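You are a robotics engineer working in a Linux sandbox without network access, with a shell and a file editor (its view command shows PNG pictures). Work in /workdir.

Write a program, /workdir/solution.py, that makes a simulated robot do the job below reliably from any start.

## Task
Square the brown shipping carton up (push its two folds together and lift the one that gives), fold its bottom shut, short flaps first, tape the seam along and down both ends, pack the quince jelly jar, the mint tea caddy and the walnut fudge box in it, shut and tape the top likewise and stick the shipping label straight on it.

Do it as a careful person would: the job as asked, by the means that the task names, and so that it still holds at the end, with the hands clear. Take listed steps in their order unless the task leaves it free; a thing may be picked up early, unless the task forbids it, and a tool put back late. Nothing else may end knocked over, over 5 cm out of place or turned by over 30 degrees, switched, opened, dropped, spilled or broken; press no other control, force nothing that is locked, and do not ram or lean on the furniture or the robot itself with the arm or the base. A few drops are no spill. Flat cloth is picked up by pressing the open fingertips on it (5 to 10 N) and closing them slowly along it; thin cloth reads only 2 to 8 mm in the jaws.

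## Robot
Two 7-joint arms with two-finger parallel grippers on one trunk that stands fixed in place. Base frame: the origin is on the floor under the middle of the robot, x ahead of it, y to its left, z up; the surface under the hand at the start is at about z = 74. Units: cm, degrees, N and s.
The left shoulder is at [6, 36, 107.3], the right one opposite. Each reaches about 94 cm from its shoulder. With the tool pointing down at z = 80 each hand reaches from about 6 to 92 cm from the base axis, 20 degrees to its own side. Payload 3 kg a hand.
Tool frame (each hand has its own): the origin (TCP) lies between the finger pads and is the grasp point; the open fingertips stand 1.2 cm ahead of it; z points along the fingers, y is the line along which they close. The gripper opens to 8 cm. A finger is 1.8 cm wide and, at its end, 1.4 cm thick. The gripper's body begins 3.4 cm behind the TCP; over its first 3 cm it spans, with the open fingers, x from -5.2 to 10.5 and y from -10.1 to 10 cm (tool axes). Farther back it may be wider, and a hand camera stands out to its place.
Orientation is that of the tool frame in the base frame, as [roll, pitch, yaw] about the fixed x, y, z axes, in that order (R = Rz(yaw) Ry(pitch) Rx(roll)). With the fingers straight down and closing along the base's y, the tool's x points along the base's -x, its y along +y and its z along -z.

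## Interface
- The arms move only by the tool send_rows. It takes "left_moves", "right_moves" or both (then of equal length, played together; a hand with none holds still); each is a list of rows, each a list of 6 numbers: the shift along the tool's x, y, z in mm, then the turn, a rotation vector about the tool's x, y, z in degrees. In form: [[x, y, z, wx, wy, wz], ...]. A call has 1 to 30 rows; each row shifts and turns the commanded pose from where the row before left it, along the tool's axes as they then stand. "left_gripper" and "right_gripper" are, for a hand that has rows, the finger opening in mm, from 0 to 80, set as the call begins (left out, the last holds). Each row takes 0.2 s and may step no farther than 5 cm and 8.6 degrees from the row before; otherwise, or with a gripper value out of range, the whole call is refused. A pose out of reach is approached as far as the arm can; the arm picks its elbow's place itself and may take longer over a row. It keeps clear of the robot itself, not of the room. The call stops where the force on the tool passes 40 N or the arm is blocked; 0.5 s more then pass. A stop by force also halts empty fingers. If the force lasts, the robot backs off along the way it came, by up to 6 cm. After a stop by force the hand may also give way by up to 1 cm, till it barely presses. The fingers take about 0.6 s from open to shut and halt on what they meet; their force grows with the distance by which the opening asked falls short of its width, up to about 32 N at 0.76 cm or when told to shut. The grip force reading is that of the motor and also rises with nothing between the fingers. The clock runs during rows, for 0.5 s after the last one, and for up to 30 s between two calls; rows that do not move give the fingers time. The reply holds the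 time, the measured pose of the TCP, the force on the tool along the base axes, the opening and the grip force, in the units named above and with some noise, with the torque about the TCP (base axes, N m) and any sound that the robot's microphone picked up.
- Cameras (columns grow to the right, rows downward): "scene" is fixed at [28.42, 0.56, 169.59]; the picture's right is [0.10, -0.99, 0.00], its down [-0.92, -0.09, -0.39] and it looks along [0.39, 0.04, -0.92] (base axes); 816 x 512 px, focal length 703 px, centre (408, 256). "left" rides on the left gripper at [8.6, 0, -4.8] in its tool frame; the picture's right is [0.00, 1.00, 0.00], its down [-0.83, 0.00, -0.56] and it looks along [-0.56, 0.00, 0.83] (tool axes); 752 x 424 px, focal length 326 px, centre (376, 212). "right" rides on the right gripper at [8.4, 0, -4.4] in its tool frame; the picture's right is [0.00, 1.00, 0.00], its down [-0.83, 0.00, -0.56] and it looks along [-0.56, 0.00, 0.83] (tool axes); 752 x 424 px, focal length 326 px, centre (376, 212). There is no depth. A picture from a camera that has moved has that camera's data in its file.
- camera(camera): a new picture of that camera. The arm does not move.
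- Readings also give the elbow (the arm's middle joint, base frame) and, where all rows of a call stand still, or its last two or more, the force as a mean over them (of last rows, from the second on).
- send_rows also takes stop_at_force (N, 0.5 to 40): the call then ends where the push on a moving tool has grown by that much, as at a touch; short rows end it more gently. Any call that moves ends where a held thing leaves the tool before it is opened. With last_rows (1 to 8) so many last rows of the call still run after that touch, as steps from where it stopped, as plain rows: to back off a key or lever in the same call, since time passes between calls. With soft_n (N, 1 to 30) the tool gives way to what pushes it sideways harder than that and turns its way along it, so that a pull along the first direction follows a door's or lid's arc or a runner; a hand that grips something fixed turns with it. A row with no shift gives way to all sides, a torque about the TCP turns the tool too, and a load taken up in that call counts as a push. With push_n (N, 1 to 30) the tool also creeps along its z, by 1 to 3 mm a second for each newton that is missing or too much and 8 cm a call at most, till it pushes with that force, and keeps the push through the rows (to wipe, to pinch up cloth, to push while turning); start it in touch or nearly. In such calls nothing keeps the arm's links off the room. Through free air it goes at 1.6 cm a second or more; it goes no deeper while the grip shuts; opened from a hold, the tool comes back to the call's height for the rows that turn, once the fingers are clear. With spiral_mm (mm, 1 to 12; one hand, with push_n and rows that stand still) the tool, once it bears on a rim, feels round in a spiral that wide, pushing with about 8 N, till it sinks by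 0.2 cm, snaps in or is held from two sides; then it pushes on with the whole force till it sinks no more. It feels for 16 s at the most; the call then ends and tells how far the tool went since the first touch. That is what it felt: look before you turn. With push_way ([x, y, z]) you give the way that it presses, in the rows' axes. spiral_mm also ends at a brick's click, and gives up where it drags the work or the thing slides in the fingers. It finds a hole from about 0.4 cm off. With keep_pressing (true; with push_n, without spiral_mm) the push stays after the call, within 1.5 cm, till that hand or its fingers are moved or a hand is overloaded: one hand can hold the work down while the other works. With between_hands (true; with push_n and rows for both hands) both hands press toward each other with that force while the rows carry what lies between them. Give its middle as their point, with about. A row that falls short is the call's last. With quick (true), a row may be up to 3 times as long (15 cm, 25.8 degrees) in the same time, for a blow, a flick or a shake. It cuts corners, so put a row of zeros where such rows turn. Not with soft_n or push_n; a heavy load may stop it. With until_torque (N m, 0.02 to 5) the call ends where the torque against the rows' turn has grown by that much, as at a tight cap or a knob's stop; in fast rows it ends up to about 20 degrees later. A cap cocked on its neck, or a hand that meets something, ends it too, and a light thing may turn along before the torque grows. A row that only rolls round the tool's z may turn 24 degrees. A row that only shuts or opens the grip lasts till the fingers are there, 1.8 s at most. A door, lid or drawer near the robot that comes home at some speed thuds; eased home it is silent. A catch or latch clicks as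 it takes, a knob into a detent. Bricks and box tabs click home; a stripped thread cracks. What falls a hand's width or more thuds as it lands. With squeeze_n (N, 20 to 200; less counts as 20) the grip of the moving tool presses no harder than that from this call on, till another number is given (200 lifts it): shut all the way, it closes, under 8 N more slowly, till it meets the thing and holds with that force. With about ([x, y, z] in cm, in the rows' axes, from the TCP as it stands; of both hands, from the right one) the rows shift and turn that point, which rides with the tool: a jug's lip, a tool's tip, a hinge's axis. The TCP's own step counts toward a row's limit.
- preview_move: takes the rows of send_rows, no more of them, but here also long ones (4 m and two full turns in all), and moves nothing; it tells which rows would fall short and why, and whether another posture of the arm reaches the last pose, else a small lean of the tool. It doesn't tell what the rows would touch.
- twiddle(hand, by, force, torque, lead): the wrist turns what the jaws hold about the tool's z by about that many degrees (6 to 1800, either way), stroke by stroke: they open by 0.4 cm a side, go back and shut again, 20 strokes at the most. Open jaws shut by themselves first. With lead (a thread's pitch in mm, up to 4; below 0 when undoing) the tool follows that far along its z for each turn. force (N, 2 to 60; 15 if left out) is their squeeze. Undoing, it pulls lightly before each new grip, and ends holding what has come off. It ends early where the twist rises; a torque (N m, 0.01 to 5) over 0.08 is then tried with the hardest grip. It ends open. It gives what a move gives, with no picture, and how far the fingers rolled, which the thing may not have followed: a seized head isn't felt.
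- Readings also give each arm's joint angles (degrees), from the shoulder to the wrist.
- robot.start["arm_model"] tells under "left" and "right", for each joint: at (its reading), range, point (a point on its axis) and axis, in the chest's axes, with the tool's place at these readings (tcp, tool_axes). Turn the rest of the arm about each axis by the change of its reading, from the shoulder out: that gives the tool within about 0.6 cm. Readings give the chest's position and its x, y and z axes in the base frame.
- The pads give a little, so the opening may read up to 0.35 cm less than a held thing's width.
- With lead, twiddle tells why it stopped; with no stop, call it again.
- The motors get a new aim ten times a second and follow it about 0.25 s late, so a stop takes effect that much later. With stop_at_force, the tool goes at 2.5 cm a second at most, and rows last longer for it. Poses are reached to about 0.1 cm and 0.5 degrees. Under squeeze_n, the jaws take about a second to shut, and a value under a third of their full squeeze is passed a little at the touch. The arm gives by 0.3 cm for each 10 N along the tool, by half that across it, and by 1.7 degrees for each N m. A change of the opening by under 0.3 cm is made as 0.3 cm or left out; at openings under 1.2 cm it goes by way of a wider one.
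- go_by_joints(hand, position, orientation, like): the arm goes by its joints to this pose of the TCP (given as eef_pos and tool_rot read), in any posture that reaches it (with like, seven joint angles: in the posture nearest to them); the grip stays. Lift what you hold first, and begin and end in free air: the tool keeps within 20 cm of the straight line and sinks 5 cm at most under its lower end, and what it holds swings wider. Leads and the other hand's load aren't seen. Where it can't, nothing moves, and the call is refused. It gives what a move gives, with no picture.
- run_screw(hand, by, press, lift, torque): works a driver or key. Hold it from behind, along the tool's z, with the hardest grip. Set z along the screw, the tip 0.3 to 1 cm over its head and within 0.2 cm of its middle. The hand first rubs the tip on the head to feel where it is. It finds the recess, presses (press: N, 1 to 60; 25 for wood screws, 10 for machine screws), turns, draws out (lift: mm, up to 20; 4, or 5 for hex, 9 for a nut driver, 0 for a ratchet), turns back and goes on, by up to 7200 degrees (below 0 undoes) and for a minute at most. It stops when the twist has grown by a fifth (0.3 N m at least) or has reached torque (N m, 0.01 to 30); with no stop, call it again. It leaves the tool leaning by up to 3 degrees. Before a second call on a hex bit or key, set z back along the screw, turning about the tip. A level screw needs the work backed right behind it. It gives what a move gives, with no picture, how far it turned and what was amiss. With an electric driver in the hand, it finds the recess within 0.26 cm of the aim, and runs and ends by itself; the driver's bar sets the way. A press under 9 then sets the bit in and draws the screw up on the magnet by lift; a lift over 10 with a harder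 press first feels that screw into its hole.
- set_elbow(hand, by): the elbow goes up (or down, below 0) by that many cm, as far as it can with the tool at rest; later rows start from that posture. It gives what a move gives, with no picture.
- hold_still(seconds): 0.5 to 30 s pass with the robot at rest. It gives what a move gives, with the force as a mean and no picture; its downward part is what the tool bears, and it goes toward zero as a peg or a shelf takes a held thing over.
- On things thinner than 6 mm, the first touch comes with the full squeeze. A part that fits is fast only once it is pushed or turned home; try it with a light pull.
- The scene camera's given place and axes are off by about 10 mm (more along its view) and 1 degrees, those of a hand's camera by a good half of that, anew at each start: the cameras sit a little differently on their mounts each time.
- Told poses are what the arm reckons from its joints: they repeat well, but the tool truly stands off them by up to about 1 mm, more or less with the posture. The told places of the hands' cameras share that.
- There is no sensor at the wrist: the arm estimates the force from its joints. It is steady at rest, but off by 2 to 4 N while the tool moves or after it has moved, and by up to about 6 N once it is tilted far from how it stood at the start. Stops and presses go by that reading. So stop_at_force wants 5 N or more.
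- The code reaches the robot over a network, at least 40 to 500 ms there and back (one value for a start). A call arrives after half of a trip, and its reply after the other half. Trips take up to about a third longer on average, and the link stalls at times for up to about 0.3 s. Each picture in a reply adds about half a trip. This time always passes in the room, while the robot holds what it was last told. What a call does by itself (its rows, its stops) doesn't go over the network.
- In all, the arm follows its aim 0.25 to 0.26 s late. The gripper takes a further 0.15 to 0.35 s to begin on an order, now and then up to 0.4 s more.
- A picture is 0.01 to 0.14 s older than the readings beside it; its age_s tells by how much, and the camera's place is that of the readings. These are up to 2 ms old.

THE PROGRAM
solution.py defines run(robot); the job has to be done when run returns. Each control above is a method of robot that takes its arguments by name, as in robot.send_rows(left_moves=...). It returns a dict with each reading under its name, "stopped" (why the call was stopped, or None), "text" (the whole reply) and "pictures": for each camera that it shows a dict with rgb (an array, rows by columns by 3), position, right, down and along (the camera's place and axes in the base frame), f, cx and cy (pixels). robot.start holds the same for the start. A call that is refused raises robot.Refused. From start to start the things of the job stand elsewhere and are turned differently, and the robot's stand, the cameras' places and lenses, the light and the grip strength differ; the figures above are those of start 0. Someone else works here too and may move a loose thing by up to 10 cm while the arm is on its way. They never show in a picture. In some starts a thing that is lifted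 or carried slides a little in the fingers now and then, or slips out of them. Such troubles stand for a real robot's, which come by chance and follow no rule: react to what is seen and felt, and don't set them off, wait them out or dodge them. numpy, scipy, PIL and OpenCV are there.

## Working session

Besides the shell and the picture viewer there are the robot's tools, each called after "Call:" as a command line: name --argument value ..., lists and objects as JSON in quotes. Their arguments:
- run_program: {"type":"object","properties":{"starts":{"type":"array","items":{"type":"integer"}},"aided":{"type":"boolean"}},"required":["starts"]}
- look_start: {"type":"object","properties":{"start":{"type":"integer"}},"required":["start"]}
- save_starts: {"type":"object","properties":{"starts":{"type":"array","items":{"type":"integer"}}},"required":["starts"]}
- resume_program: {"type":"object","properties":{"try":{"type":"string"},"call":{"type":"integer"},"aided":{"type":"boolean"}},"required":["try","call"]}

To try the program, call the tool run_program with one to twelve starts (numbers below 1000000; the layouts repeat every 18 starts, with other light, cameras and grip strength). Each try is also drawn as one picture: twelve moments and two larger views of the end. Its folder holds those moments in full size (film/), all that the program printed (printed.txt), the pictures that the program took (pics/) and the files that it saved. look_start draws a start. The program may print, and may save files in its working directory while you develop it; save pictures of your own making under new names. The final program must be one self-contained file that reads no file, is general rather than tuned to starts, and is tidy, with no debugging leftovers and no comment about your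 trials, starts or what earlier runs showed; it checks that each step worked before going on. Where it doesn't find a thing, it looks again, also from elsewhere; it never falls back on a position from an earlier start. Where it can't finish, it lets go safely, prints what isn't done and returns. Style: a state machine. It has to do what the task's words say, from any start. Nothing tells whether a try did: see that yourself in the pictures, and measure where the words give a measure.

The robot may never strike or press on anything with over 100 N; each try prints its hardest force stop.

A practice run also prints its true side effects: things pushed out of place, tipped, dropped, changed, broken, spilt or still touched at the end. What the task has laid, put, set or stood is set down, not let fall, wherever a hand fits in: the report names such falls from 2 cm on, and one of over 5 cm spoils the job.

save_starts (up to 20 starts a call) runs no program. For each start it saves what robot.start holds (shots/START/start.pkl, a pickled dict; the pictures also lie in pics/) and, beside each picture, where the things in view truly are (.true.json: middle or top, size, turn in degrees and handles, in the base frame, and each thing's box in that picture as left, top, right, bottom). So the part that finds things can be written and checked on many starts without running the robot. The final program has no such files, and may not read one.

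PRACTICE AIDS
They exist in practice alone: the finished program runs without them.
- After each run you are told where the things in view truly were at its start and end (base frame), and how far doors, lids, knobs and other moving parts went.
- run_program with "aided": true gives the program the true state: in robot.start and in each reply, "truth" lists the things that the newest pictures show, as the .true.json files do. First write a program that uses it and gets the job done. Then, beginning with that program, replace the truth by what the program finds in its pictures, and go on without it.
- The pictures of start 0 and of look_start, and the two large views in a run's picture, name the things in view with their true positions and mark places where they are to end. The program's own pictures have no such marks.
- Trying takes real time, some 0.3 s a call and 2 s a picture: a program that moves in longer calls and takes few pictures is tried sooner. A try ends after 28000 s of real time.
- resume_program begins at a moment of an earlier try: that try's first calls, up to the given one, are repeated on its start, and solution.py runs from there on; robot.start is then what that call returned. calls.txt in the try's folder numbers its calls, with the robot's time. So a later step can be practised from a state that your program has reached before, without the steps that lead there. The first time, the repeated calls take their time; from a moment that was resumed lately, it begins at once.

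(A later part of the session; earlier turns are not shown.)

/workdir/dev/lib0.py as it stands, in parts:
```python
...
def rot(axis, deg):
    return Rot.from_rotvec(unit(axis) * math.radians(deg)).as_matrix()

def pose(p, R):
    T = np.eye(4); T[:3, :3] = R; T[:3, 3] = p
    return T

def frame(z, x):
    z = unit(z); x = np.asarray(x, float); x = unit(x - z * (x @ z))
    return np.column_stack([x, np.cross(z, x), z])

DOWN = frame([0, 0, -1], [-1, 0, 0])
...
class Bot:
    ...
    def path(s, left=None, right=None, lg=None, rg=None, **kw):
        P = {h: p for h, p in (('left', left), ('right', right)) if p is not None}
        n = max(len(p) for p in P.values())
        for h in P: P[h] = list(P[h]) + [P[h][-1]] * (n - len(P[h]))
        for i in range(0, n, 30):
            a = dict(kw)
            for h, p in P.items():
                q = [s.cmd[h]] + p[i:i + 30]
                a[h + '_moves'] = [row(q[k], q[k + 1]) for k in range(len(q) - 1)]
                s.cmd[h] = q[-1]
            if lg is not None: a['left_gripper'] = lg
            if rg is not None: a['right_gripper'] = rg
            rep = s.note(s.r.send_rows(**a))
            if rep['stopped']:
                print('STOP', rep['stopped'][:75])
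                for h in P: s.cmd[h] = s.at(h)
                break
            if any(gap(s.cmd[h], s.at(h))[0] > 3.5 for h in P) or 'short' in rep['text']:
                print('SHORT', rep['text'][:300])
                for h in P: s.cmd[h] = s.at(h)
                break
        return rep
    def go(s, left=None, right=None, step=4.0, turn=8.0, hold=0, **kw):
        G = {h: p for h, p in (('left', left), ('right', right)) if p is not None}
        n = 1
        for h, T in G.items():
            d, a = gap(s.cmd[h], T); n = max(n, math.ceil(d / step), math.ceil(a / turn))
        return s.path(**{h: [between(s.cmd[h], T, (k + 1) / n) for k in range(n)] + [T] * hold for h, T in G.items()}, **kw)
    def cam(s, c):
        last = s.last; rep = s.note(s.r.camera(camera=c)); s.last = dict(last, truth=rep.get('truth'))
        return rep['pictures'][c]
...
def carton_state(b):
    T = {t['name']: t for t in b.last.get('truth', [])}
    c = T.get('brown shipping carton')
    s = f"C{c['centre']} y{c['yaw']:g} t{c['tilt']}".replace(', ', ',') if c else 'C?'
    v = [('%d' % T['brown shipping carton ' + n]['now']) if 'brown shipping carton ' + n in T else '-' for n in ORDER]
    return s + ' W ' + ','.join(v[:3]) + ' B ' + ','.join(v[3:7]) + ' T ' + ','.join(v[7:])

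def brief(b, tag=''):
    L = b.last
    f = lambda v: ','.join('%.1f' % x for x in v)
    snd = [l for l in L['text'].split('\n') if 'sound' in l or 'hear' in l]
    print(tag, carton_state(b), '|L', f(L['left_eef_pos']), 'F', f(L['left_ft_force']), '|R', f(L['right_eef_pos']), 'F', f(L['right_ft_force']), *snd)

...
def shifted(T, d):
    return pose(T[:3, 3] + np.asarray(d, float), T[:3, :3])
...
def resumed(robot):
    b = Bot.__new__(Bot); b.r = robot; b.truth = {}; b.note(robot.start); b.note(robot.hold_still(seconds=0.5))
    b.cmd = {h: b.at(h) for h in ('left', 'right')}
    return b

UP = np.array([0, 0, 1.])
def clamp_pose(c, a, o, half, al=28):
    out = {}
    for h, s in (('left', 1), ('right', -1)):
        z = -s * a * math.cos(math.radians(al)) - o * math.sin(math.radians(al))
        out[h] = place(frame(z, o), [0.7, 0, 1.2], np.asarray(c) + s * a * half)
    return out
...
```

Call:
resume_program --try "runs/019_start6" --call 52 --aided true

```text
start 6: the program ran to its end; ended at 174 s after 18 calls; force stops 1, the hardest at 46 N; side effects: none; picture: runs/020_start6/film.png
truly, at the start (base frame, cm): brown shipping carton middle [69.2, 1.5, 74.2], turned -90.0 degrees; quince jelly jar middle [60.0, 26.1, 78.7], turned -101.0 degrees; brown shipping carton inside top [64.7, 1.5, 81.8], turned -90.0 degrees; mint tea caddy middle [69.3, 24.3, 78.9], turned -101.0 degrees; walnut fudge box middle [78.6, 22.5, 77.2], turned -101.0 degrees; shipping label middle [77.7, -34.9, 82.7], turned -90.0 degrees; brown shipping carton back bottom flap middle [60.3, -13.5, 75.1], turned to 0.0 degrees (shut 90.0, open 0.0); gift board middle [69.3, 24.3, 74.6], turned -101.0 degrees; brown shipping carton back wall middle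 [69.2, -13.5, 75.1], turned to 178.0 degrees (shut 90.0, open 0.0); brown shipping carton front bottom flap middle [60.3, 1.5, 74.2], turned to 0.0 degrees (shut 90.0, open 0.0); brown shipping carton left bottom flap middle [60.7, 5.0, 74.8], turned to 0.0 degrees (shut 90.0, open 0.0); brown shipping carton back top flap middle [78.1, -13.5, 75.1], turned to 0.0 degrees (shut 90.0, open 0.0); brown shipping carton left wall middle [69.2, 5.0, 74.8], turned to 2.0 degrees (shut 90.0, open 0.0); label feeder middle [80.3, -34.9, 78.9], turned -90.0 degrees; brown shipping carton front top flap middle [78.1, 1.5, 74.2], turned to 0.0 degrees (shut 90.0, open 0.0); mailing board middle [70.6, -42.1, 74.6], turned -90.0 degrees
truly, at the end (base frame, cm): quince jelly jar middle [60.0, 26.1, 78.7], turned -101.0 degrees; mint tea caddy middle [69.3, 24.3, 78.9], turned -101.0 degrees; walnut fudge box middle [78.6, 22.6, 77.2], turned -101.0 degrees; shipping label middle [77.7, -34.9, 82.7], turned -90.0 degrees; brown shipping carton back wall middle [52.7, -8.0, 89.3], turned to 100.9 degrees (shut 90.0, open 0.0); brown shipping carton right wall middle [52.0, -17.7, 81.7], turned to 79.1 degrees (shut 90.0, open 0.0); brown shipping carton right top flap middle [60.5, -18.3, 81.7], turned to 0.2 degrees (shut 90.0, open 0.0); brown shipping carton back top flap middle [61.6, -8.6, 89.2], turned to 1.5 degrees (shut 90.0, open 0.0); brown shipping carton right bottom flap middle [43.6, -17.1, 81.7], turned to -0.0 degrees (shut 90.0, open 0.0); brown shipping carton back bottom flap middle [43.9, -7.4, 89.3], turned to 0.2 degrees (shut 90.0, open 0.0); gift board middle [69.3, 24.3, 74.6], turned -101.0 degrees; red tape gun middle [69.1, -47.2, 78.1], turned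 0.0 degrees; brown shipping carton left wall middle [53.6, 4.6, 81.8], turned to 79.1 degrees (shut 90.0, open 0.0); mailing board middle [70.6, -42.1, 74.6], turned -90.0 degrees; brown shipping carton left bottom flap middle [45.1, 5.2, 81.8], turned to 0.0 degrees (shut 90.0, open 0.0); label feeder middle [80.3, -34.9, 78.9], turned -90.0 degrees
truly, parts that move: brown shipping carton back bottom flap turns from 90 (shut) to 0 (open) degrees: 0 at the start, 0 to 0.2 on the way, 0.2 at the end; brown shipping carton back wall turns from 90 (shut) to 0 (open) degrees: 178 at the start, 89.2 to 178 on the way, 100.9 at the end; brown shipping carton front bottom flap turns from 90 (shut) to 0 (open) degrees: 0 at the start, 0 to 0.2 on the way, 0.2 at the end; brown shipping carton left bottom flap turns from 90 (shut) to 0 (open) degrees: 0 at the start, 0 to 0 on the way, 0 at the end; brown shipping carton back top flap turns from 90 (shut) to 0 (open) degrees: 0 at the start, 0 to 2.3 on the way, 1.5 at the end; brown shipping carton left wall turns from 90 (shut) to 0 (open) degrees: 2 at the start, 2 to 90.8 on the way, 79.1 at the end; brown shipping carton front top flap turns from 90 (shut) to 0 (open) degrees: 0 at the start, 0 to 6.4 on the way, 4.9 at the end; brown shipping carton left top flap turns from 90 (shut) to 0 (open) degrees: 0.7 at the start, 0.7 to 2.6 on the way, 1.5 at the end
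squeeze C[68.6,-6.6,74.2] y-92 t0 W 89,90,89 B 0,0,0,0 T 0,0,0,0 |L 69.3,6.1,85.1 F 2.2,19.5,0.6 |R 68.3,-19.6,85.1 F -3.1,-17.7,-0.2
lift C[68.6,-6.6,74.2] y-92 t0 W 89,90,89 B 0,0,0,0 T 0,0,0,0 |L 69.3,6.1,86.1 F 2.4,17.9,-1.2 |R 68.3,-19.6,86.1 F -2.5,-17.7,-1.4
lift C[68.6,-6.6,74.2] y-92 t0 W 89,90,89 B 0,0,0,0 T 0,0,0,0 |L 69.3,6.1,87.1 F 1.7,17.0,-0.6 |R 68.3,-19.6,87.1 F -1.4,-16.0,-0.9
lift C[68.5,-6.6,74.2] y-92 t0 W 89,90,89 B 0,0,0,0 T 0,0,0,0 |L 69.2,6.0,89.0 F 2.1,16.9,-0.8 |R 68.2,-19.5,89.0 F -2.5,-15.8,-1.9
lift C[68.5,-6.6,75.3] y-92 t0 W 89,90,89 B 0,0,0,0 T 0,0,0,0 |L 69.2,6.0,92.0 F 2.0,15.7,-1.5 |R 68.2,-19.5,92.0 F -0.7,-15.0,-1.4
wait C[68.5,-6.6,75.3] y-92 t0 W 89,90,89 B 0,0,0,0 T 0,0,0,0 |L 69.2,6.0,92.0 F 1.9,15.9,-1.4 |R 68.2,-19.5,92.0 F -0.8,-15.0,-1.4
roll C[63.6,-6.3,77.4] y-92 t17 W 89,91,89 B 0,0,0,0 T 0,0,3,0 |L 69.2,6.0,92.0 F 1.6,16.3,-0.3 |R 68.3,-19.5,92.2 F -2.7,-15.7,1.3
roll C[60.7,-6.1,78.4] y-91 t23 W 88,91,88 B 0,0,0,0 T 0,0,6,0 |L 69.3,5.7,92.7 F -0.4,12.4,12.8 |R 68.3,-19.2,92.7 F -4.0,-14.2,12.5
STOP stopped in row 4 (right hand): the force on the tool passed its limit at 46
down C[61.7,-6.0,74.3] y-90 t1 W 89,90,89 B 0,0,-,0 T 1,1,1,0 |L 68.4,6.3,92.1 F -0.1,-1.7,0.7 |R 67.5,-18.6,92.0 F 0.6,1.3,0.3
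down C[53.1,-5.1,74.6] y-95 t5 W 90,89,90 B 0,0,-,- T 2,0,5,2 |L 67.2,6.3,87.1 F 2.9,4.5,12.2 |R 66.5,-17.8,87.9 F 5.0,-4.7,28.2
free C[52.9,-5.2,74.6] y-94 t5 W 80,99,80 B 0,0,-,- T 1,0,4,2 |L 67.0,8.7,86.6 F -0.8,-3.6,0.2 |R 66.2,-20.4,87.7 F -1.5,-1.4,26.4
end C[52.9,-5.2,74.2] y-94 t0 W 79,100,79 B 0,0,-,0 T -,0,-,1 |L 55.1,32.1,110.1 F 0.1,-0.2,0.7 |R 54.9,-32.0,110.1 F 1.0,2.0,-0.8
```

```bash
cd /workdir; cat > dev/f3.py <<'EOF'
def run(robot):
    b = Bot(robot)
    b.go(left=pose([64, 18, 80], frame([0, 0, -1], [0, 1, 0])), right=pose([62, -7, 85], DOWN), lg=60, rg=40)
    b.go(left=pose([64, 18, 75.5], frame([0, 0, -1], [0, 1, 0])), step=.4)
    for name, R in [('y%d' % t, DOWN @ rot([0, 1, 0], t)) for t in (0, 4, 8, 14, 20, 28, 40, -8, -20)] + [('x%d' % t, DOWN @ rot([1, 0, 0], t)) for t in (5, 12, 20)]:
        b.go(right=pose([62, -7, 78.3], R), hold=3); F0 = np.array(b.last['right_ft_force'])
        b.go(right=pose([62, -7, 75.5], R), step=.4, stop_at_force=6)
        T = shifted(b.cmd['right'], [0, 0, -.7]); b.go(right=T, hold=1)
        out = []
        for d in (1.6, -1.6):
            b.go(right=shifted(T, [d, 0, 0]), step=.4, hold=3)
            out.append((np.round(np.array(b.last['right_ft_force']) - F0, 1).tolist(), round(T[0, 3] + d - b.last['right_eef_pos'][0], 2)))
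        print(name, round(T[2, 3] + .7, 2), out, carton_state(b)[:20])
        b.go(right=pose([62, -7, 79], R))
EOF
cat dev/lib0.py dev/f3.py | sed "s/print('STOP', rep\['stopped'\]\[:75\])/'changed by' in rep['stopped'] or print('STOP', rep['stopped'][:75])/" > solution.py; sed -i "s/print('STOP', rep\['stopped'\]\[:75\])/'changed by' in rep['stopped'] or print('STOP', rep['stopped'][:75])/" dev/lib0.py
```

```text
(no output)
```

Call:
run_program --starts '[0]' --aided true

```text
start 0: the program ran to its end; ended at 126 s after 74 calls; force stops 0; side effects: pc carton left is still touched; picture: runs/021_start0/film.png
truly, at the start (base frame, cm): brown shipping carton middle [64.2, 11.5, 74.2], turned -90.0 degrees; quince jelly jar middle [81.8, 33.3, 78.7], turned 83.0 degrees; brown shipping carton inside top [59.7, 11.5, 81.8], turned -90.0 degrees; mint tea caddy middle [72.4, 34.5, 78.9], turned 83.0 degrees; walnut fudge box middle [62.9, 35.7, 77.2], turned 83.0 degrees; shipping label middle [70.7, -21.8, 82.7], turned -86.0 degrees; label feeder middle [73.3, -21.6, 78.9], turned -86.0 degrees; brown shipping carton back wall middle [64.2, -3.5, 75.1], turned to 178.0 degrees (shut 90.0, open 0.0); brown shipping carton back top flap middle [73.1, -3.5, 75.1], turned to 0.0 degrees (shut 90.0, open 0.0); red tape gun middle [63.2, -34.8, 78.1], turned 4.0 degrees; brown shipping carton back bottom flap middle [55.3, -3.5, 75.1], turned to 0.0 degrees (shut 90.0, open 0.0); mailing board middle [64.3, -29.5, 74.6], turned -86.0 degrees; brown shipping carton left bottom flap middle [55.7, 15.0, 74.8], turned to 0.0 degrees (shut 90.0, open 0.0); gift board middle [72.4, 34.5, 74.6], turned 83.0 degrees; brown shipping carton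 left wall middle [64.2, 15.0, 74.8], turned to 2.0 degrees (shut 90.0, open 0.0); brown shipping carton front bottom flap middle [55.3, 11.5, 74.2], turned to 0.0 degrees (shut 90.0, open 0.0)
truly, at the end (base frame, cm): brown shipping carton middle [60.8, 12.7, 74.2], turned -103.0 degrees; quince jelly jar middle [81.8, 33.3, 78.7], turned 83.0 degrees; brown shipping carton inside top [56.4, 13.7, 81.8], turned -103.0 degrees; mint tea caddy middle [72.4, 34.5, 78.9], turned 83.0 degrees; walnut fudge box middle [62.9, 35.7, 77.2], turned 83.0 degrees; shipping label middle [72.6, -21.6, 82.7], turned -89.0 degrees; brown shipping carton left wall middle [61.6, 16.1, 74.8], turned to 2.0 degrees (shut 90.0, open 0.0); brown shipping carton back top flap middle [66.0, -3.9, 75.1], turned to 0.3 degrees (shut 90.0, open 0.0); brown shipping carton left top flap middle [69.9, 14.2, 74.8], turned to 0.0 degrees (shut 90.0, open 0.0); brown shipping carton back wall middle [57.4, -1.9, 75.1], turned to 178.0 degrees (shut 90.0, open 0.0); brown shipping carton front top flap middle [69.4, 10.7, 74.2], turned to 0.0 degrees (shut 90.0, open 0.0); brown shipping carton left bottom flap middle [53.3, 18.1, 74.8], turned to 0.0 degrees (shut 90.0, open 0.0); brown shipping carton front bottom flap middle [52.1, 14.7, 74.2], turned to 0.0 degrees (shut 90.0, open 0.0); brown shipping carton back bottom flap middle [48.7, 0.2, 75.1], turned to 0.0 degrees (shut 90.0, open 0.0); gift board middle [72.4, 34.5, 74.6], turned 83.0 degrees; label feeder middle [75.2, -21.6, 78.9], turned -89.0 degrees
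truly, parts that move: brown shipping carton back wall turns from 90 (shut) to 0 (open) degrees: 178 at the start, 178 to 178 on the way, 178 at the end; brown shipping carton back top flap turns from 90 (shut) to 0 (open) degrees: 0 at the start, -0.7 to 0.3 on the way, 0.3 at the end; brown shipping carton back bottom flap turns from 90 (shut) to 0 (open) degrees: 0 at the start, 0 to 0 on the way, 0 at the end; brown shipping carton left bottom flap turns from 90 (shut) to 0 (open) degrees: 0 at the start, 0 to 0 on the way, 0 at the end; brown shipping carton left wall turns from 90 (shut) to 0 (open) degrees: 2 at the start, 2 to 2 on the way, 2 at the end; brown shipping carton front bottom flap turns from 90 (shut) to 0 (open) degrees: 0 at the start, 0 to 0 on the way, 0 at the end; brown shipping carton left top flap turns from 90 (shut) to 0 (open) degrees: 0 at the start, 0 to 0 on the way, 0 at the end; brown shipping carton front top flap turns from 90 (shut) to 0 (open) degrees: 0 at the start, 0 to 0 on the way, 0 at the end
y0 76.52 [([-5.4, 1.4, 12.5], np.float64(0.04)), ([8.3, 1.4, 8.5], np.float64(-0.42))] C[64.0,11.3,74.3] y-
y4 76.53 [([-7.4, -1.2, 16.1], np.float64(0.05)), ([5.6, 0.9, 10.3], np.float64(-0.5))] C[63.8,11.4,74.3] y-
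y8 76.62 [([-6.4, -1.5, 12.8], np.float64(-0.01)), ([7.2, -2.3, 9.3], np.float64(-0.47))] C[63.5,11.5,74.3] y-
y14 76.67 [([-7.3, -1.0, 15.2], np.float64(0.13)), ([5.9, 0.6, 11.4], np.float64(-0.4))] C[63.3,11.6,74.3] y-
y20 76.72 [([-14.6, -4.0, 14.7], np.float64(0.16)), ([5.0, -1.9, 8.8], np.float64(-0.53))] C[62.9,11.7,74.3] y-
y28 76.93 [([-8.6, 1.5, 12.5], np.float64(0.05)), ([5.9, -1.3, 6.6], np.float64(-0.41))] C[62.7,11.8,74.3] y-
y40 78.03 [([-8.1, 2.1, 6.2], np.float64(0.11)), ([1.6, -0.3, -2.0], np.float64(-0.05))] C[62.7,11.9,74.2] y-
y-8 76.61 [([-7.4, -1.4, 13.6], np.float64(0.08)), ([8.0, -2.7, 11.2], np.float64(-0.35))] C[62.5,12.0,74.3] y-
y-20 76.74 [([-4.3, 4.4, 10.4], np.float64(0.14)), ([8.6, 2.7, 8.3], np.float64(-0.34))] C[62.4,12.1,74.3] y-
x5 76.8 [([-5.8, 1.7, 11.1], np.float64(0.05)), ([7.3, 2.2, 9.7], np.float64(-0.35))] C[61.7,12.2,74.2] y-
x12 77.18 [([-8.1, -0.3, 9.6], np.float64(-0.05)), ([5.0, 2.0, 10.7], np.float64(-0.42))] C[61.2,12.5,74.2] y-
x20 77.59 [([-5.3, 2.3, 11.6], np.float64(0.09)), ([9.9, 3.8, 8.2], np.float64(-0.32))] C[60.8,12.7,74.3] y-
```

```bash
cd /workdir; cat > dev/f4.py <<'EOF'
def run(robot):
    b = resumed(robot); b.cam('scene')
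    y = math.radians(88); a = np.array([math.cos(y), math.sin(y), 0]); c = np.array([68.6, -6.7, 86.2])
    for t, al, g in ((-45, 28, 40), (0, 28, 40), (0, 15, 40), (0, 22, 0)):
        o = rot(a, t) @ UP; half = 11.48 - 1.1
        b.go(**clamp_pose(c, a, o, 13, al), step=1, lg=g, rg=g, hold=2)
        b.go(**clamp_pose(c, a, o, half, al), step=.3, hold=3); brief(b, 'squeeze %d %d' % (t, al))
        b.go(**clamp_pose(c - [0, 0, 1.2], a, o, half, al), step=.3, hold=3); brief(b, ' down')
        b.go(**clamp_pose(c + [0, 0, .5], a, o, half, al), step=.3); brief(b, ' up')
        b.go(**clamp_pose(c - [0, 0, 1.2], a, o, half, al), step=.3)
        b.go(**clamp_pose(c, a, o, 13, al), step=1)
EOF
cat dev/lib0.py dev/f4.py > solution.py
```

```text
(no output)
```

Call:
resume_program --try "runs/019_start6" --call 52 --aided true

```text
start 6: the program ran to its end; ended at 189 s after 26 calls; force stops 0; side effects: none; picture: runs/022_start6/film.png
truly, at the start (base frame, cm): brown shipping carton middle [69.2, 1.5, 74.2], turned -90.0 degrees; quince jelly jar middle [60.0, 26.1, 78.7], turned -101.0 degrees; brown shipping carton inside top [64.7, 1.5, 81.8], turned -90.0 degrees; mint tea caddy middle [69.3, 24.3, 78.9], turned -101.0 degrees; walnut fudge box middle [78.6, 22.5, 77.2], turned -101.0 degrees; shipping label middle [77.7, -34.9, 82.7], turned -90.0 degrees; brown shipping carton back bottom flap middle [60.3, -13.5, 75.1], turned to 0.0 degrees (shut 90.0, open 0.0); gift board middle [69.3, 24.3, 74.6], turned -101.0 degrees; brown shipping carton back wall middle [69.2, -13.5, 75.1], turned to 178.0 degrees (shut 90.0, open 0.0); brown shipping carton front bottom flap middle [60.3, 1.5, 74.2], turned to 0.0 degrees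 (shut 90.0, open 0.0); brown shipping carton left bottom flap middle [60.7, 5.0, 74.8], turned to 0.0 degrees (shut 90.0, open 0.0); brown shipping carton back top flap middle [78.1, -13.5, 75.1], turned to 0.0 degrees (shut 90.0, open 0.0); brown shipping carton left wall middle [69.2, 5.0, 74.8], turned to 2.0 degrees (shut 90.0, open 0.0); label feeder middle [80.3, -34.9, 78.9], turned -90.0 degrees; brown shipping carton front top flap middle [78.1, 1.5, 74.2], turned to 0.0 degrees (shut 90.0, open 0.0); mailing board middle [70.6, -42.1, 74.6], turned -90.0 degrees
truly, at the end (base frame, cm): brown shipping carton middle [68.8, -2.1, 74.2], turned -92.0 degrees; quince jelly jar middle [60.0, 26.1, 78.7], turned -101.0 degrees; walnut fudge box middle [78.6, 22.6, 77.2], turned -101.0 degrees; shipping label middle [77.7, -34.9, 82.7], turned -90.0 degrees; brown shipping carton left wall middle [69.1, 6.2, 81.4], turned to 68.0 degrees (shut 90.0, open 0.0); brown shipping carton right wall middle [68.4, -16.1, 81.3], turned to 68.0 degrees (shut 90.0, open 0.0); brown shipping carton left bottom flap middle [60.6, 6.5, 81.4], turned to 0.0 degrees (shut 90.0, open 0.0); brown shipping carton left top flap middle [77.6, 5.9, 81.4], turned to 0.7 degrees (shut 90.0, open 0.0); brown shipping carton right bottom flap middle [59.9, -15.8, 81.2], turned to -0.0 degrees (shut 90.0, open 0.0); brown shipping carton right top flap middle [76.9, -16.4, 81.2], turned to 0.0 degrees (shut 90.0, open 0.0); brown shipping carton back wall middle [68.7, -7.7, 88.5], turned to 112.0 degrees (shut 90.0, open 0.0); brown shipping carton back bottom flap middle [59.8, -7.4, 88.5], turned to 0.1 degrees (shut 90.0, open 0.0); brown shipping carton back top flap middle [77.5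, -8.0, 88.5], turned to 0.0 degrees (shut 90.0, open 0.0); brown shipping carton front bottom flap middle [60.0, -1.9, 74.2], turned to 0.2 degrees (shut 90.0, open 0.0); brown shipping carton front top flap middle [77.7, -2.4, 74.2], turned to 0.6 degrees (shut 90.0, open 0.0); label feeder middle [80.3, -34.9, 78.9], turned -90.0 degrees
truly, parts that move: brown shipping carton back bottom flap turns from 90 (shut) to 0 (open) degrees: 0 at the start, 0 to 0.1 on the way, 0.1 at the end; brown shipping carton back wall turns from 90 (shut) to 0 (open) degrees: 178 at the start, 90.3 to 178 on the way, 112 at the end; brown shipping carton front bottom flap turns from 90 (shut) to 0 (open) degrees: 0 at the start, 0 to 0.2 on the way, 0.2 at the end; brown shipping carton left bottom flap turns from 90 (shut) to 0 (open) degrees: 0 at the start, 0 to 0 on the way, 0 at the end; brown shipping carton back top flap turns from 90 (shut) to 0 (open) degrees: 0 at the start, 0 to 0 on the way, 0 at the end; brown shipping carton left wall turns from 90 (shut) to 0 (open) degrees: 2 at the start, 2 to 89.7 on the way, 68 at the end; brown shipping carton front top flap turns from 90 (shut) to 0 (open) degrees: 0 at the start, 0 to 0.6 on the way, 0.6 at the end; brown shipping carton right wall turns from 90 (shut) to 0 (open) degrees: 89.3 at the start, 56 to 89.7 on the way, 68 at the end
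squeeze -45 28 C[68.6,-6.6,74.2] y-91 t0 W 89,90,89 B 0,0,0,0 T 0,0,0,0 |L 69.3,6.1,86.1 F 1.7,15.8,0.8 |R 68.3,-19.6,86.1 F -1.2,-15.0,-0.5
 down C[68.6,-6.6,74.2] y-91 t0 W 89,90,89 B 0,0,0,0 T 0,0,0,0 |L 69.2,6.1,84.9 F 2.9,16.0,2.1 |R 68.3,-19.5,85.0 F -1.6,-14.9,0.6
 up C[68.6,-6.6,74.2] y-92 t0 W 89,90,89 B 0,0,0,0 T 0,0,0,0 |L 69.2,6.1,86.6 F 2.9,15.6,-0.5 |R 68.3,-19.6,86.6 F -2.7,-13.9,-1.3
squeeze 0 28 C[68.6,-6.5,74.2] y-92 t0 W 88,91,88 B 0,0,0,0 T 0,0,0,0 |L 69.3,6.1,86.2 F 0.8,16.5,0.4 |R 68.3,-19.6,86.1 F -1.4,-15.4,-0.5
 down C[68.6,-6.5,74.2] y-92 t0 W 88,91,88 B 0,0,0,0 T 0,0,0,0 |L 69.3,6.1,85.0 F 1.6,16.5,1.2 |R 68.3,-19.5,84.9 F -2.3,-16.1,1.2
 up C[68.6,-6.5,74.2] y-92 t0 W 88,91,88 B 0,0,0,0 T 0,0,0,0 |L 69.3,6.1,86.7 F 1.3,16.8,-0.3 |R 68.3,-19.6,86.7 F -2.4,-17.4,0.1
squeeze 0 15 C[69.0,-2.0,74.2] y-92 t0 W 68,111,68 B 0,0,0,0 T 0,0,0,0 |L 69.2,6.2,85.9 F -1.5,17.2,3.5 |R 68.3,-19.6,86.0 F -3.4,-17.7,4.8
 down C[69.0,-2.0,74.2] y-92 t0 W 65,114,65 B 0,0,0,0 T 0,0,0,0 |L 69.3,5.7,85.7 F -0.4,13.8,22.0 |R 68.3,-19.8,84.8 F -1.4,-21.3,3.9
 up C[68.9,-3.5,74.6] y-92 t2 W 72,107,72 B 0,0,0,0 T 0,0,0,0 |L 69.2,6.0,86.2 F 0.6,14.3,-2.4 |R 68.3,-19.4,86.3 F 0.2,-15.6,-1.3
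squeeze 0 22 C[68.8,-3.1,76.5] y-92 t12 W 57,122,57 B 0,0,0,0 T 0,0,0,0 |L 69.0,5.1,86.1 F 0.4,1.8,0.5 |R 68.2,-18.4,86.0 F -1.0,-1.4,0.0
 down C[68.8,-3.2,76.3] y-92 t11 W 56,123,56 B 0,0,0,0 T 0,0,0,0 |L 69.0,5.0,85.0 F 0.3,-0.5,2.3 |R 68.2,-18.5,84.8 F -0.2,-1.2,0.7
 up C[68.8,-3.1,76.5] y-92 t12 W 58,121,58 B 0,0,0,0 T 0,0,0,0 |L 68.9,5.1,86.6 F 0.8,-0.4,-0.8 |R 68.2,-18.4,86.6 F 0.3,-0.9,-1.1
```

```bash
cd /workdir; cat > dev/f3.py <<'EOF'
def run(robot):
    b = Bot(robot)
    RL = frame([0, 0, -1], [0, 1, 0])
    for name, p, R in [('left wall', [64, 15], DOWN), ('left wall y28', [64, 15], DOWN @ rot([0, 1, 0], -28)), ('left flap', [55, 15], DOWN), ('back flap', [55, 0], DOWN), ('back wall', [64, 0], DOWN), ('back wall y28', [64, 0], DOWN @ rot([0, 1, 0], -28))]:
        b.go(right=pose([55, -32, 105], DOWN), left=pose(p + [79], R), hold=3, lg=40); F0 = np.array(b.last['left_ft_force'])
        b.go(left=pose(p + [75.5], R), step=.4, stop_at_force=6)
        T = shifted(b.cmd['left'], [0, 0, -.8]); b.go(left=T, hold=1)
        out = []
        for d in (1.6, 0):
            b.go(left=shifted(T, [d, 0, 0]), step=.4, hold=3)
            out.append((np.round(np.array(b.last['left_ft_force']) - F0, 1).tolist(), carton_state(b)[:16]))
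        print(name, out)
        b.go(left=pose(p + [80], R))
EOF
cat dev/lib0.py dev/f3.py > solution.py
```

```text
(no output)
```

Call:
run_program --starts '[0]' --aided true

```text
start 0: the program ran to its end; ended at 63 s after 36 calls; force stops 0; side effects: none; picture: runs/023_start0/film.png
truly, at the start (base frame, cm): brown shipping carton middle [64.2, 11.5, 74.2], turned -90.0 degrees; quince jelly jar middle [81.8, 33.3, 78.7], turned 83.0 degrees; brown shipping carton inside top [59.7, 11.5, 81.8], turned -90.0 degrees; mint tea caddy middle [72.4, 34.5, 78.9], turned 83.0 degrees; walnut fudge box middle [62.9, 35.7, 77.2], turned 83.0 degrees; shipping label middle [70.7, -21.8, 82.7], turned -86.0 degrees; label feeder middle [73.3, -21.6, 78.9], turned -86.0 degrees; brown shipping carton back wall middle [64.2, -3.5, 75.1], turned to 178.0 degrees (shut 90.0, open 0.0); brown shipping carton back top flap middle [73.1, -3.5, 75.1], turned to 0.0 degrees (shut 90.0, open 0.0); red tape gun middle [63.2, -34.8, 78.1], turned 4.0 degrees; brown shipping carton back bottom flap middle [55.3, -3.5, 75.1], turned to 0.0 degrees (shut 90.0, open 0.0); mailing board middle [64.3, -29.5, 74.6], turned -86.0 degrees; brown shipping carton left bottom flap middle [55.7, 15.0, 74.8], turned to 0.0 degrees (shut 90.0, open 0.0); gift board middle [72.4, 34.5, 74.6], turned 83.0 degrees; brown shipping carton left wall middle [64.2, 15.0, 74.8], turned to 2.0 degrees (shut 90.0, open 0.0); brown shipping carton front bottom flap middle [55.3, 11.5, 74.2], turned to 0.0 degrees (shut 90.0, open 0.0)
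truly, at the end (base frame, cm): brown shipping carton middle [64.7, 11.6, 74.2], turned -88.0 degrees; quince jelly jar middle [81.8, 33.3, 78.7], turned 83.0 degrees; brown shipping carton inside top [60.2, 11.4, 81.8], turned -88.0 degrees; mint tea caddy middle [72.4, 34.5, 78.9], turned 83.0 degrees; walnut fudge box middle [62.9, 35.7, 77.2], turned 83.0 degrees; shipping label middle [70.7, -21.8, 82.7], turned -86.0 degrees; brown shipping carton back wall middle [65.3, -3.4, 75.1], turned to 178.0 degrees (shut 90.0, open 0.0); brown shipping carton right wall middle [65.4, -6.9, 74.4], turned to 2.0 degrees (shut 90.0, open 0.0); brown shipping carton back bottom flap middle [56.4, -3.7, 75.1], turned to 0.5 degrees (shut 90.0, open 0.0); brown shipping carton right bottom flap middle [56.9, -7.2, 74.4], turned to -0.0 degrees (shut 90.0, open 0.0); brown shipping carton back top flap middle [74.1, -3.1, 75.1], turned to 0.0 degrees (shut 90.0, open 0.0); brown shipping carton front bottom flap middle [55.8, 11.2, 74.2], turned to 0.1 degrees (shut 90.0, open 0.0); brown shipping carton left wall middle [64.6, 15.1, 74.8], turned to 2.0 degrees (shut 90.0, open 0.0); brown shipping carton front top flap middle [73.6, 11.9, 74.2], turned to 0.0 degrees (shut 90.0, open 0.0); brown shipping carton left bottom flap middle [56.1, 14.8, 74.8], turned to 0.3 degrees (shut 90.0, open 0.0); brown shipping carton left top flap middle [73.1, 15.4, 74.8], turned to 0.0 degrees (shut 90.0, open 0.0)
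truly, parts that move: brown shipping carton back wall turns from 90 (shut) to 0 (open) degrees: 178 at the start, 178 to 178 on the way, 178 at the end; brown shipping carton back top flap turns from 90 (shut) to 0 (open) degrees: 0 at the start, 0 to 0 on the way, 0 at the end; brown shipping carton back bottom flap turns from 90 (shut) to 0 (open) degrees: 0 at the start, 0 to 0.6 on the way, 0.5 at the end; brown shipping carton left bottom flap turns from 90 (shut) to 0 (open) degrees: 0 at the start, 0 to 0.4 on the way, 0.3 at the end; brown shipping carton left wall turns from 90 (shut) to 0 (open) degrees: 2 at the start, 2 to 2 on the way, 2 at the end; brown shipping carton front bottom flap turns from 90 (shut) to 0 (open) degrees: 0 at the start, 0 to 0.1 on the way, 0.1 at the end; brown shipping carton left top flap turns from 90 (shut) to 0 (open) degrees: 0 at the start, 0 to 0 on the way, 0 at the end; brown shipping carton front top flap turns from 90 (shut) to 0 (open) degrees: 0 at the start, 0 to 0 on the way, 0 at the end
left wall [([-6.1, 0.3, 15.4], 'C[65.8,11.3,74.2'), ([6.1, 0.0, 12.4], 'C[64.6,11.4,74.2')]
left wall y28 [([-5.8, 0.4, 14.3], 'C[65.8,11.3,74.2'), ([4.4, 1.3, 13.6], 'C[64.7,11.4,74.2')]
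left flap [([-6.0, 0.0, 16.4], 'C[66.0,11.2,74.2'), ([6.0, 1.1, 13.8], 'C[64.8,11.7,74.2')]
back flap [([-6.5, 1.0, 15.1], 'C[66.0,11.5,74.2'), ([3.3, 0.3, 13.6], 'C[64.8,11.7,74.2')]
back wall [([-5.4, -1.3, 14.2], 'C[66.2,11.5,74.2'), ([3.3, -0.4, 12.7], 'C[65.0,11.6,74.2')]
back wall y28 [([-5.9, -0.7, 14.7], 'C[66.1,11.4,74.2'), ([3.7, -0.8, 12.6], 'C[65.0,11.5,74.2')]
```

```bash
cd /workdir; for r in 009 010 011 012 013; do echo "== $r"; awk '/^def run/{p=1} p' runs/${r}_start6/solution.py; done; cat runs/010_start6/printed.txt | cut -c1-170 | tail -22; cat runs/013_start6/printed.txt | cut -c1-170 | tail -14
```

```text
== 009
def run(robot):
    b = Bot(robot)
    c = np.array(b.truth['brown shipping carton']['centre'])
    RL = frame([0, 0, -1], [0, 1, 0]); RR = frame([0, 0, -1], [0, -1, 0])
    yl = c[1] + 11.3; yr = c[1] - 26.3
    xl = c[0] + 4.4; xr = c[0] - 0.3
    b.go(left=pose([xl, yl + 1.2, 92], RL), right=pose([xr, yr - 1.2, 90], RR), lg=78, rg=40); b.show()
    b.go(left=pose([xl, yl + 1.2, 75.4], RL), right=pose([xr, yr - 1.2, 75.4], RR), step=1.5); brief(b, 'down')
    b.cam('scene')
    b.go(right=pose([xr, yr + 1.5, 75.4], RR), step=.2, stop_at_force=7); brief(b, 'push')
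    y0 = b.cmd['right'][1, 3]
    def arc(a, pre):
        t = math.radians(a)
        return pose([xr, y0 + pre + 15 * (1 - math.cos(t)), 75.4 + 15 * (math.sin(t) - .035) - min(.8, a / 30)], RR)
    for a, pre in ((2, 1.0), (5, 1.5), (10, 1.5), (16, 1.2), (24, .8), (35, .4), (45, 0), (52, 0)):
        b.go(right=arc(a, pre), step=.5); brief(b, 'arc %g' % a)
    b.cam('scene')
    for a, pre in ((45, 0), (35, 0), (25, 0), (15, 0), (15, -2)):
        b.go(right=arc(a, pre), step=.5); brief(b, 'back %g' % a)
    b.note(robot.hold_still(seconds=5)); brief(b, 'later')
== 010
def run(robot):
    b = Bot(robot)
    RR = b.cmd['right'][:3, :3]
    xr, y0, z0 = b.cmd['right'][:3, 3]
    def arc(a, pre):
        t = math.radians(a)
        return pose([xr, y0 + pre + 15 * (1 - math.cos(t)), z0 + 15 * (math.sin(t) - .035) - min(.8, (a - 2) / 30)], RR)
    for a, pre in ((2, 1.5), (2, 2.5), (3, 2.5), (4, 2.5), (5, 2.5), (7, 2.5), (10, 2.0), (16, 1.5), (24, .8), (35, .4), (45, 0), (52, 0)):
        b.go(right=arc(a, pre), step=.3); brief(b, 'arc %g' % a)
        if a == 7 and b.truth['brown shipping carton left wall']['now'] < 4: return
    b.cam('scene')
    for a, pre in ((45, 0), (35, 0), (25, 0), (15, 0), (15, -2)):
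        b.go(right=arc(a, pre), step=.5); brief(b, 'back %g' % a)
    b.note(robot.hold_still(seconds=5)); brief(b, 'later')
== 011
def run(robot):
    b = Bot(robot)
    RR = b.cmd['right'][:3, :3]; RL = b.cmd['left'][:3, :3]
    xr, y, z = b.cmd['right'][:3, 3]
    y0 = y - 15 * (1 - math.cos(math.radians(50)))
    def arc(a, pre=0):
        t = math.radians(a)
        return pose([xr, y0 + pre + 15 * (1 - math.cos(t)), 75.4 + 15 * (math.sin(t) - .035) - .8], RR)
    b.go(right=arc(50, -.5)); brief(b, 'ease')
    p = b.cmd['left'][:3, 3]
    b.go(left=pose(p + [0, 1, 0], RL)); brief(b, 'left off')
    b.go(left=pose(p + [0, 1, 10], RL)); b.go(left=pose([55, 35, 105], DOWN))
    b.cam('scene')
    for a in (60, 70, 80, 90):
        b.go(right=arc(a), step=.5); brief(b, 'arc %g' % a)
    b.cam('scene')
== 012
def run(robot):
    b = Bot(robot)
    RR = b.cmd['right'][:3, :3]; RL = b.cmd['left'][:3, :3]
    b.go(left=shifted(b.cmd['left'], [0, -7.2, 0]), right=shifted(b.cmd['right'], [0, -7.2, 0]), step=.7); brief(b, 'shift')
    xr, y, z = b.cmd['right'][:3, 3]
    y0 = y - 15 * (1 - math.cos(math.radians(50)))
    def arc(a, pre=0, dz=0):
        t = math.radians(a)
        return pose([xr, y0 + pre + 15 * (1 - math.cos(t)), 75.4 + 15 * (math.sin(t) - .035) - .8 + dz], RR)
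    p = b.cmd['left'] @ [-.9, 0, 1.2, 1]
    b.go(left=place(rot([1, 0, 0], -29) @ RL, [-.9, 0, 1.2], p[:3] + [0, -.5, .9]), turn=3); brief(b, 'tilt')
    for a in (60, 70, 80, 84):
        b.go(right=arc(a, -.3), step=.5); brief(b, 'arc %g' % a)
    b.cam('scene')
    b.go(right=arc(84, 0.2, -4.5), step=.3, stop_at_force=12); brief(b, 'down')
    b.go(right=shifted(b.cmd['right'], [0, 0, -.35])); brief(b, 'press')
    b.go(left=shifted(b.cmd['left'], [0, 1.5, 0.5])); brief(b, 'left off')
    b.go(left=shifted(b.cmd['left'], [0, 3, 20])); brief(b, 'left up')
    b.cam('scene')
== 013
def run(robot):
    b = Bot(robot)
    b.cmd['right'] = shifted(b.cmd['right'], [0, 0, -.2])
    RL = frame([0, 0, -1], [0, 1, 0])
    b.go(left=pose([69, 2, 96], RL), lg=60)
    b.go(left=pose([69, 2, 91.3], RL), step=1)
    b.go(left=pose([69, 2, 90.0], RL), step=.2, stop_at_force=6); brief(b, 'touch')
    b.go(left=shifted(b.cmd['left'], [0, 0, -.4])); brief(b, 'press')
    b.go(right=shifted(b.cmd['right'], [0, -1, 1])); b.go(right=pose([55, -30, 100], DOWN)); brief(b, 'right off')
    b.cam('scene')
    p0 = b.cmd['left'][:3, 3].copy(); a0 = ang(b)
    e = lambda a: np.array([0, -15.2 * math.cos(math.radians(a)), 15.2 * math.sin(math.radians(a))])
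    for a in (105, 115, 125, 135):
        b.go(left=pose(p0 + e(a) - e(a0), RL), step=.5); brief(b, 'over %g' % a)
    b.note(robot.hold_still(seconds=2)); brief(b, 'held')
    for a in (125, 115, 105, 95):
        b.go(left=pose(p0 + e(a) - e(a0) + [0, 0, .2], RL), step=.5); brief(b, 'back %g' % a)
    b.go(left=shifted(b.cmd['left'], [0, 0, 3]), step=.3); brief(b, 'free')
    b.note(robot.hold_still(seconds=10)); brief(b, 'later')
    b.note(robot.hold_still(seconds=30)); brief(b, 'later')
arc 2 C[69.3,3.2,74.2] y-90 t0 W -,178,2 B 0,-,0,0 T 0,-,0,0 |L 73.7,15.1,75.4 F 1.2,11.3,1.5 |R 69.0,-23.6,75.4 F -0.6,-13.5,0.3
arc 2 C[69.4,3.8,74.2] y-90 t0 W -,178,2 B 0,-,0,0 T 0,-,0,0 |L 73.8,15.5,75.4 F -0.3,19.5,2.6 |R 69.0,-23.1,75.4 F 0.1,-21.4,0.8
arc 3 C[69.4,3.8,74.2] y-90 t0 W -,177,2 B 0,-,0,0 T 0,-,0,0 |L 73.8,15.5,75.4 F -0.3,19.7,2.4 |R 68.9,-23.1,75.4 F -0.2,-21.9,-1.1
arc 4 C[69.4,3.8,74.2] y-90 t0 W -,176,3 B 0,-,0,0 T 0,-,0,0 |L 73.8,15.6,75.4 F -0.3,19.9,2.4 |R 69.0,-23.0,75.6 F 0.0,-21.6,-1.5
arc 5 C[69.4,3.8,74.2] y-90 t0 W -,175,4 B 0,-,0,0 T 0,-,0,0 |L 73.8,15.6,75.4 F -0.1,20.1,2.2 |R 69.0,-23.0,75.9 F -0.2,-21.0,-1.0
arc 7 C[69.4,3.8,74.2] y-90 t0 W -,174,6 B 0,-,0,0 T 0,-,0,0 |L 73.8,15.6,75.4 F -0.2,20.2,2.4 |R 68.9,-22.9,76.4 F 0.7,-21.2,-1.0
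arc 10 C[69.3,3.6,74.2] y-90 t0 W -,170,9 B 0,-,0,0 T 0,-,0,0 |L 73.8,15.4,75.4 F 0.0,17.4,2.0 |R 69.0,-23.1,77.2 F 0.8,-17.2,-0.9
arc 16 C[69.3,3.4,74.2] y-90 t0 W -,165,14 B 0,-,0,0 T 0,-,0,0 |L 73.8,15.2,75.4 F 0.3,14.1,1.3 |R 69.0,-23.1,78.5 F 1.2,-13.6,-1.1
arc 24 C[69.3,3.1,74.2] y-90 t0 W -,158,21 B 0,-,0,0 T 0,-,0,0 |L 73.7,15.0,75.4 F 0.9,11.0,1.4 |R 68.9,-22.8,80.2 F 0.0,-10.2,0.2
arc 35 C[69.3,2.9,74.2] y-90 t0 W -,147,32 B 0,-,0,0 T 0,-,0,0 |L 73.7,14.9,75.4 F 0.4,9.1,0.7 |R 69.0,-21.7,82.7 F 0.3,-9.4,1.8
arc 45 C[69.3,2.8,74.2] y-90 t0 W -,137,42 B 0,-,0,0 T 0,-,0,0 |L 73.7,14.8,75.4 F 0.4,7.7,0.4 |R 69.0,-20.4,84.8 F -0.7,-6.9,1.5
arc 52 C[69.3,2.8,74.2] y-90 t0 W -,130,49 B 0,-,0,0 T 0,-,0,0 |L 73.7,14.8,75.4 F 0.4,7.8,-0.1 |R 69.0,-19.1,86.1 F 0.1,-9.3,3.5
back 45 C[69.2,2.5,74.2] y-90 t0 W -,134,45 B 0,0,0,0 T 0,-,0,0 |L 73.6,14.6,75.4 F 0.7,4.5,0.0 |R 69.0,-20.2,84.7 F 0.1,-2.7,1.9
back 35 C[69.2,2.5,74.2] y-90 t0 W -,144,35 B 0,0,0,0 T 0,-,0,0 |L 73.6,14.5,75.4 F 0.5,3.8,-0.1 |R 68.8,-21.8,82.7 F 1.4,-2.6,2.7
back 25 C[69.2,2.5,74.2] y-90 t0 W -,154,25 B 0,0,-,0 T 0,-,0,0 |L 73.6,14.4,75.4 F 0.1,3.3,0.7 |R 68.8,-23.1,80.4 F 0.3,-2.6,0.1
back 15 C[69.2,2.4,74.2] y-90 t0 W -,163,16 B 0,0,-,0 T 0,-,0,0 |L 73.6,14.4,75.4 F 0.8,1.3,0.5 |R 68.9,-23.9,78.3 F 1.6,1.1,0.4
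back 15 C[69.2,2.4,74.2] y-90 t0 W -,163,16 B 0,0,-,0 T 0,-,0,0 |L 73.6,14.4,75.4 F 0.8,0.4,0.3 |R 68.9,-25.9,78.3 F 0.6,1.4,-0.9
later C[69.2,2.4,74.2] y-90 t0 W -,163,16 B 0,0,-,0 T 0,-,0,0 |L 73.6,14.4,75.4 F 0.7,0.4,0.4 |R 68.9,-25.9,78.3 F 0.7,1.4,-0.9
press C[68.8,-6.0,74.2] y-91 t0 W 94,85,94 B 0,0,0,0 T 0,0,0,0 |L 69.0,2.0,90.9 F -1.7,-0.6,10.2 |R 69.0,-17.7,85.9 F 1.4,0.1,0.6
right off C[68.9,-6.0,74.2] y-91 t0 W 94,86,94 B 0,0,0,0 T 0,0,0,0 |L 69.0,1.9,90.9 F -0.2,-1.5,9.8 |R 55.0,-30.2,100.1 F 0.4,1.5,-1.9
over 105 C[68.9,-6.0,74.2] y-92 t0 W 105,74,105 B 0,0,0,0 T 0,0,0,0 |L 69.0,4.9,90.4 F -0.7,-1.1,7.7 |R 55.0,-30.1,100.1 F 0.1,1.6,-1.5
over 115 C[68.8,-6.0,74.2] y-91 t0 W 115,64,115 B 0,0,0,0 T 0,-,0,0 |L 69.1,7.4,89.4 F 0.8,-0.2,7.0 |R 55.0,-30.1,100.1 F 0.1,1.6,-1.4
over 125 C[68.7,-6.4,74.2] y-91 t0 W 127,52,127 B 0,0,0,0 T 0,-,0,0 |L 69.0,9.7,87.7 F -0.8,-0.1,4.5 |R 55.1,-30.1,100.1 F 0.2,1.5,-1.4
over 135 C[68.7,-6.4,74.8] y-91 t3 W 135,45,135 B 0,0,0,0 T 0,-,0,0 |L 69.0,11.7,86.1 F 0.3,0.0,3.5 |R 55.0,-30.1,100.1 F 0.1,1.5,-1.4
held C[68.7,-6.4,74.9] y-91 t4 W 135,45,135 B 0,0,0,0 T 0,-,0,0 |L 69.0,11.7,86.1 F 0.4,-0.2,3.5 |R 55.0,-30.1,100.1 F 0.1,1.5,-1.4
back 125 C[68.6,-6.3,74.2] y-92 t0 W 126,53,126 B 0,0,0,0 T 0,-,0,0 |L 69.0,9.6,88.0 F 1.0,-0.4,0.1 |R 55.1,-30.1,100.1 F 0.1,1.5,-1.4
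back 115 C[68.6,-6.5,74.2] y-92 t0 W 116,63,116 B 0,0,0,0 T 0,-,0,0 |L 69.0,7.4,89.3 F 0.8,1.4,1.6 |R 55.1,-30.1,100.1 F 0.0,1.6,-1.4
back 105 C[68.6,-6.6,74.2] y-92 t0 W 106,73,106 B 0,0,0,0 T 0,0,0,0 |L 68.9,4.8,90.3 F 0.6,0.8,2.5 |R 55.0,-30.1,100.1 F 0.0,1.6,-1.3
back 95 C[68.6,-6.6,74.2] y-92 t0 W 96,83,96 B 0,0,0,0 T 0,0,0,0 |L 69.0,2.3,90.8 F -0.8,1.5,4.1 |R 55.0,-30.1,100.1 F 0.0,1.5,-1.4
free C[68.6,-6.6,74.2] y-92 t0 W 89,91,89 B 0,0,0,0 T 0,0,0,0 |L 69.0,2.3,93.6 F 0.5,-0.1,-1.8 |R 55.0,-30.1,100.1 F 0.1,1.4,-1.5
later C[68.6,-6.6,74.2] y-92 t0 W 89,91,89 B 0,0,0,0 T 0,0,0,0 |L 69.0,2.3,93.6 F 0.6,-0.2,-1.5 |R 55.0,-30.1,100.1 F 0.1,1.2,-1.4
later C[68.6,-6.6,74.2] y-92 t0 W 89,91,89 B 0,0,0,0 T 0,0,0,0 |L 69.0,2.3,93.6 F 0.5,-0.1,-1.6 |R 55.0,-30.1,100.1 F 0.1,1.3,-1.5
```

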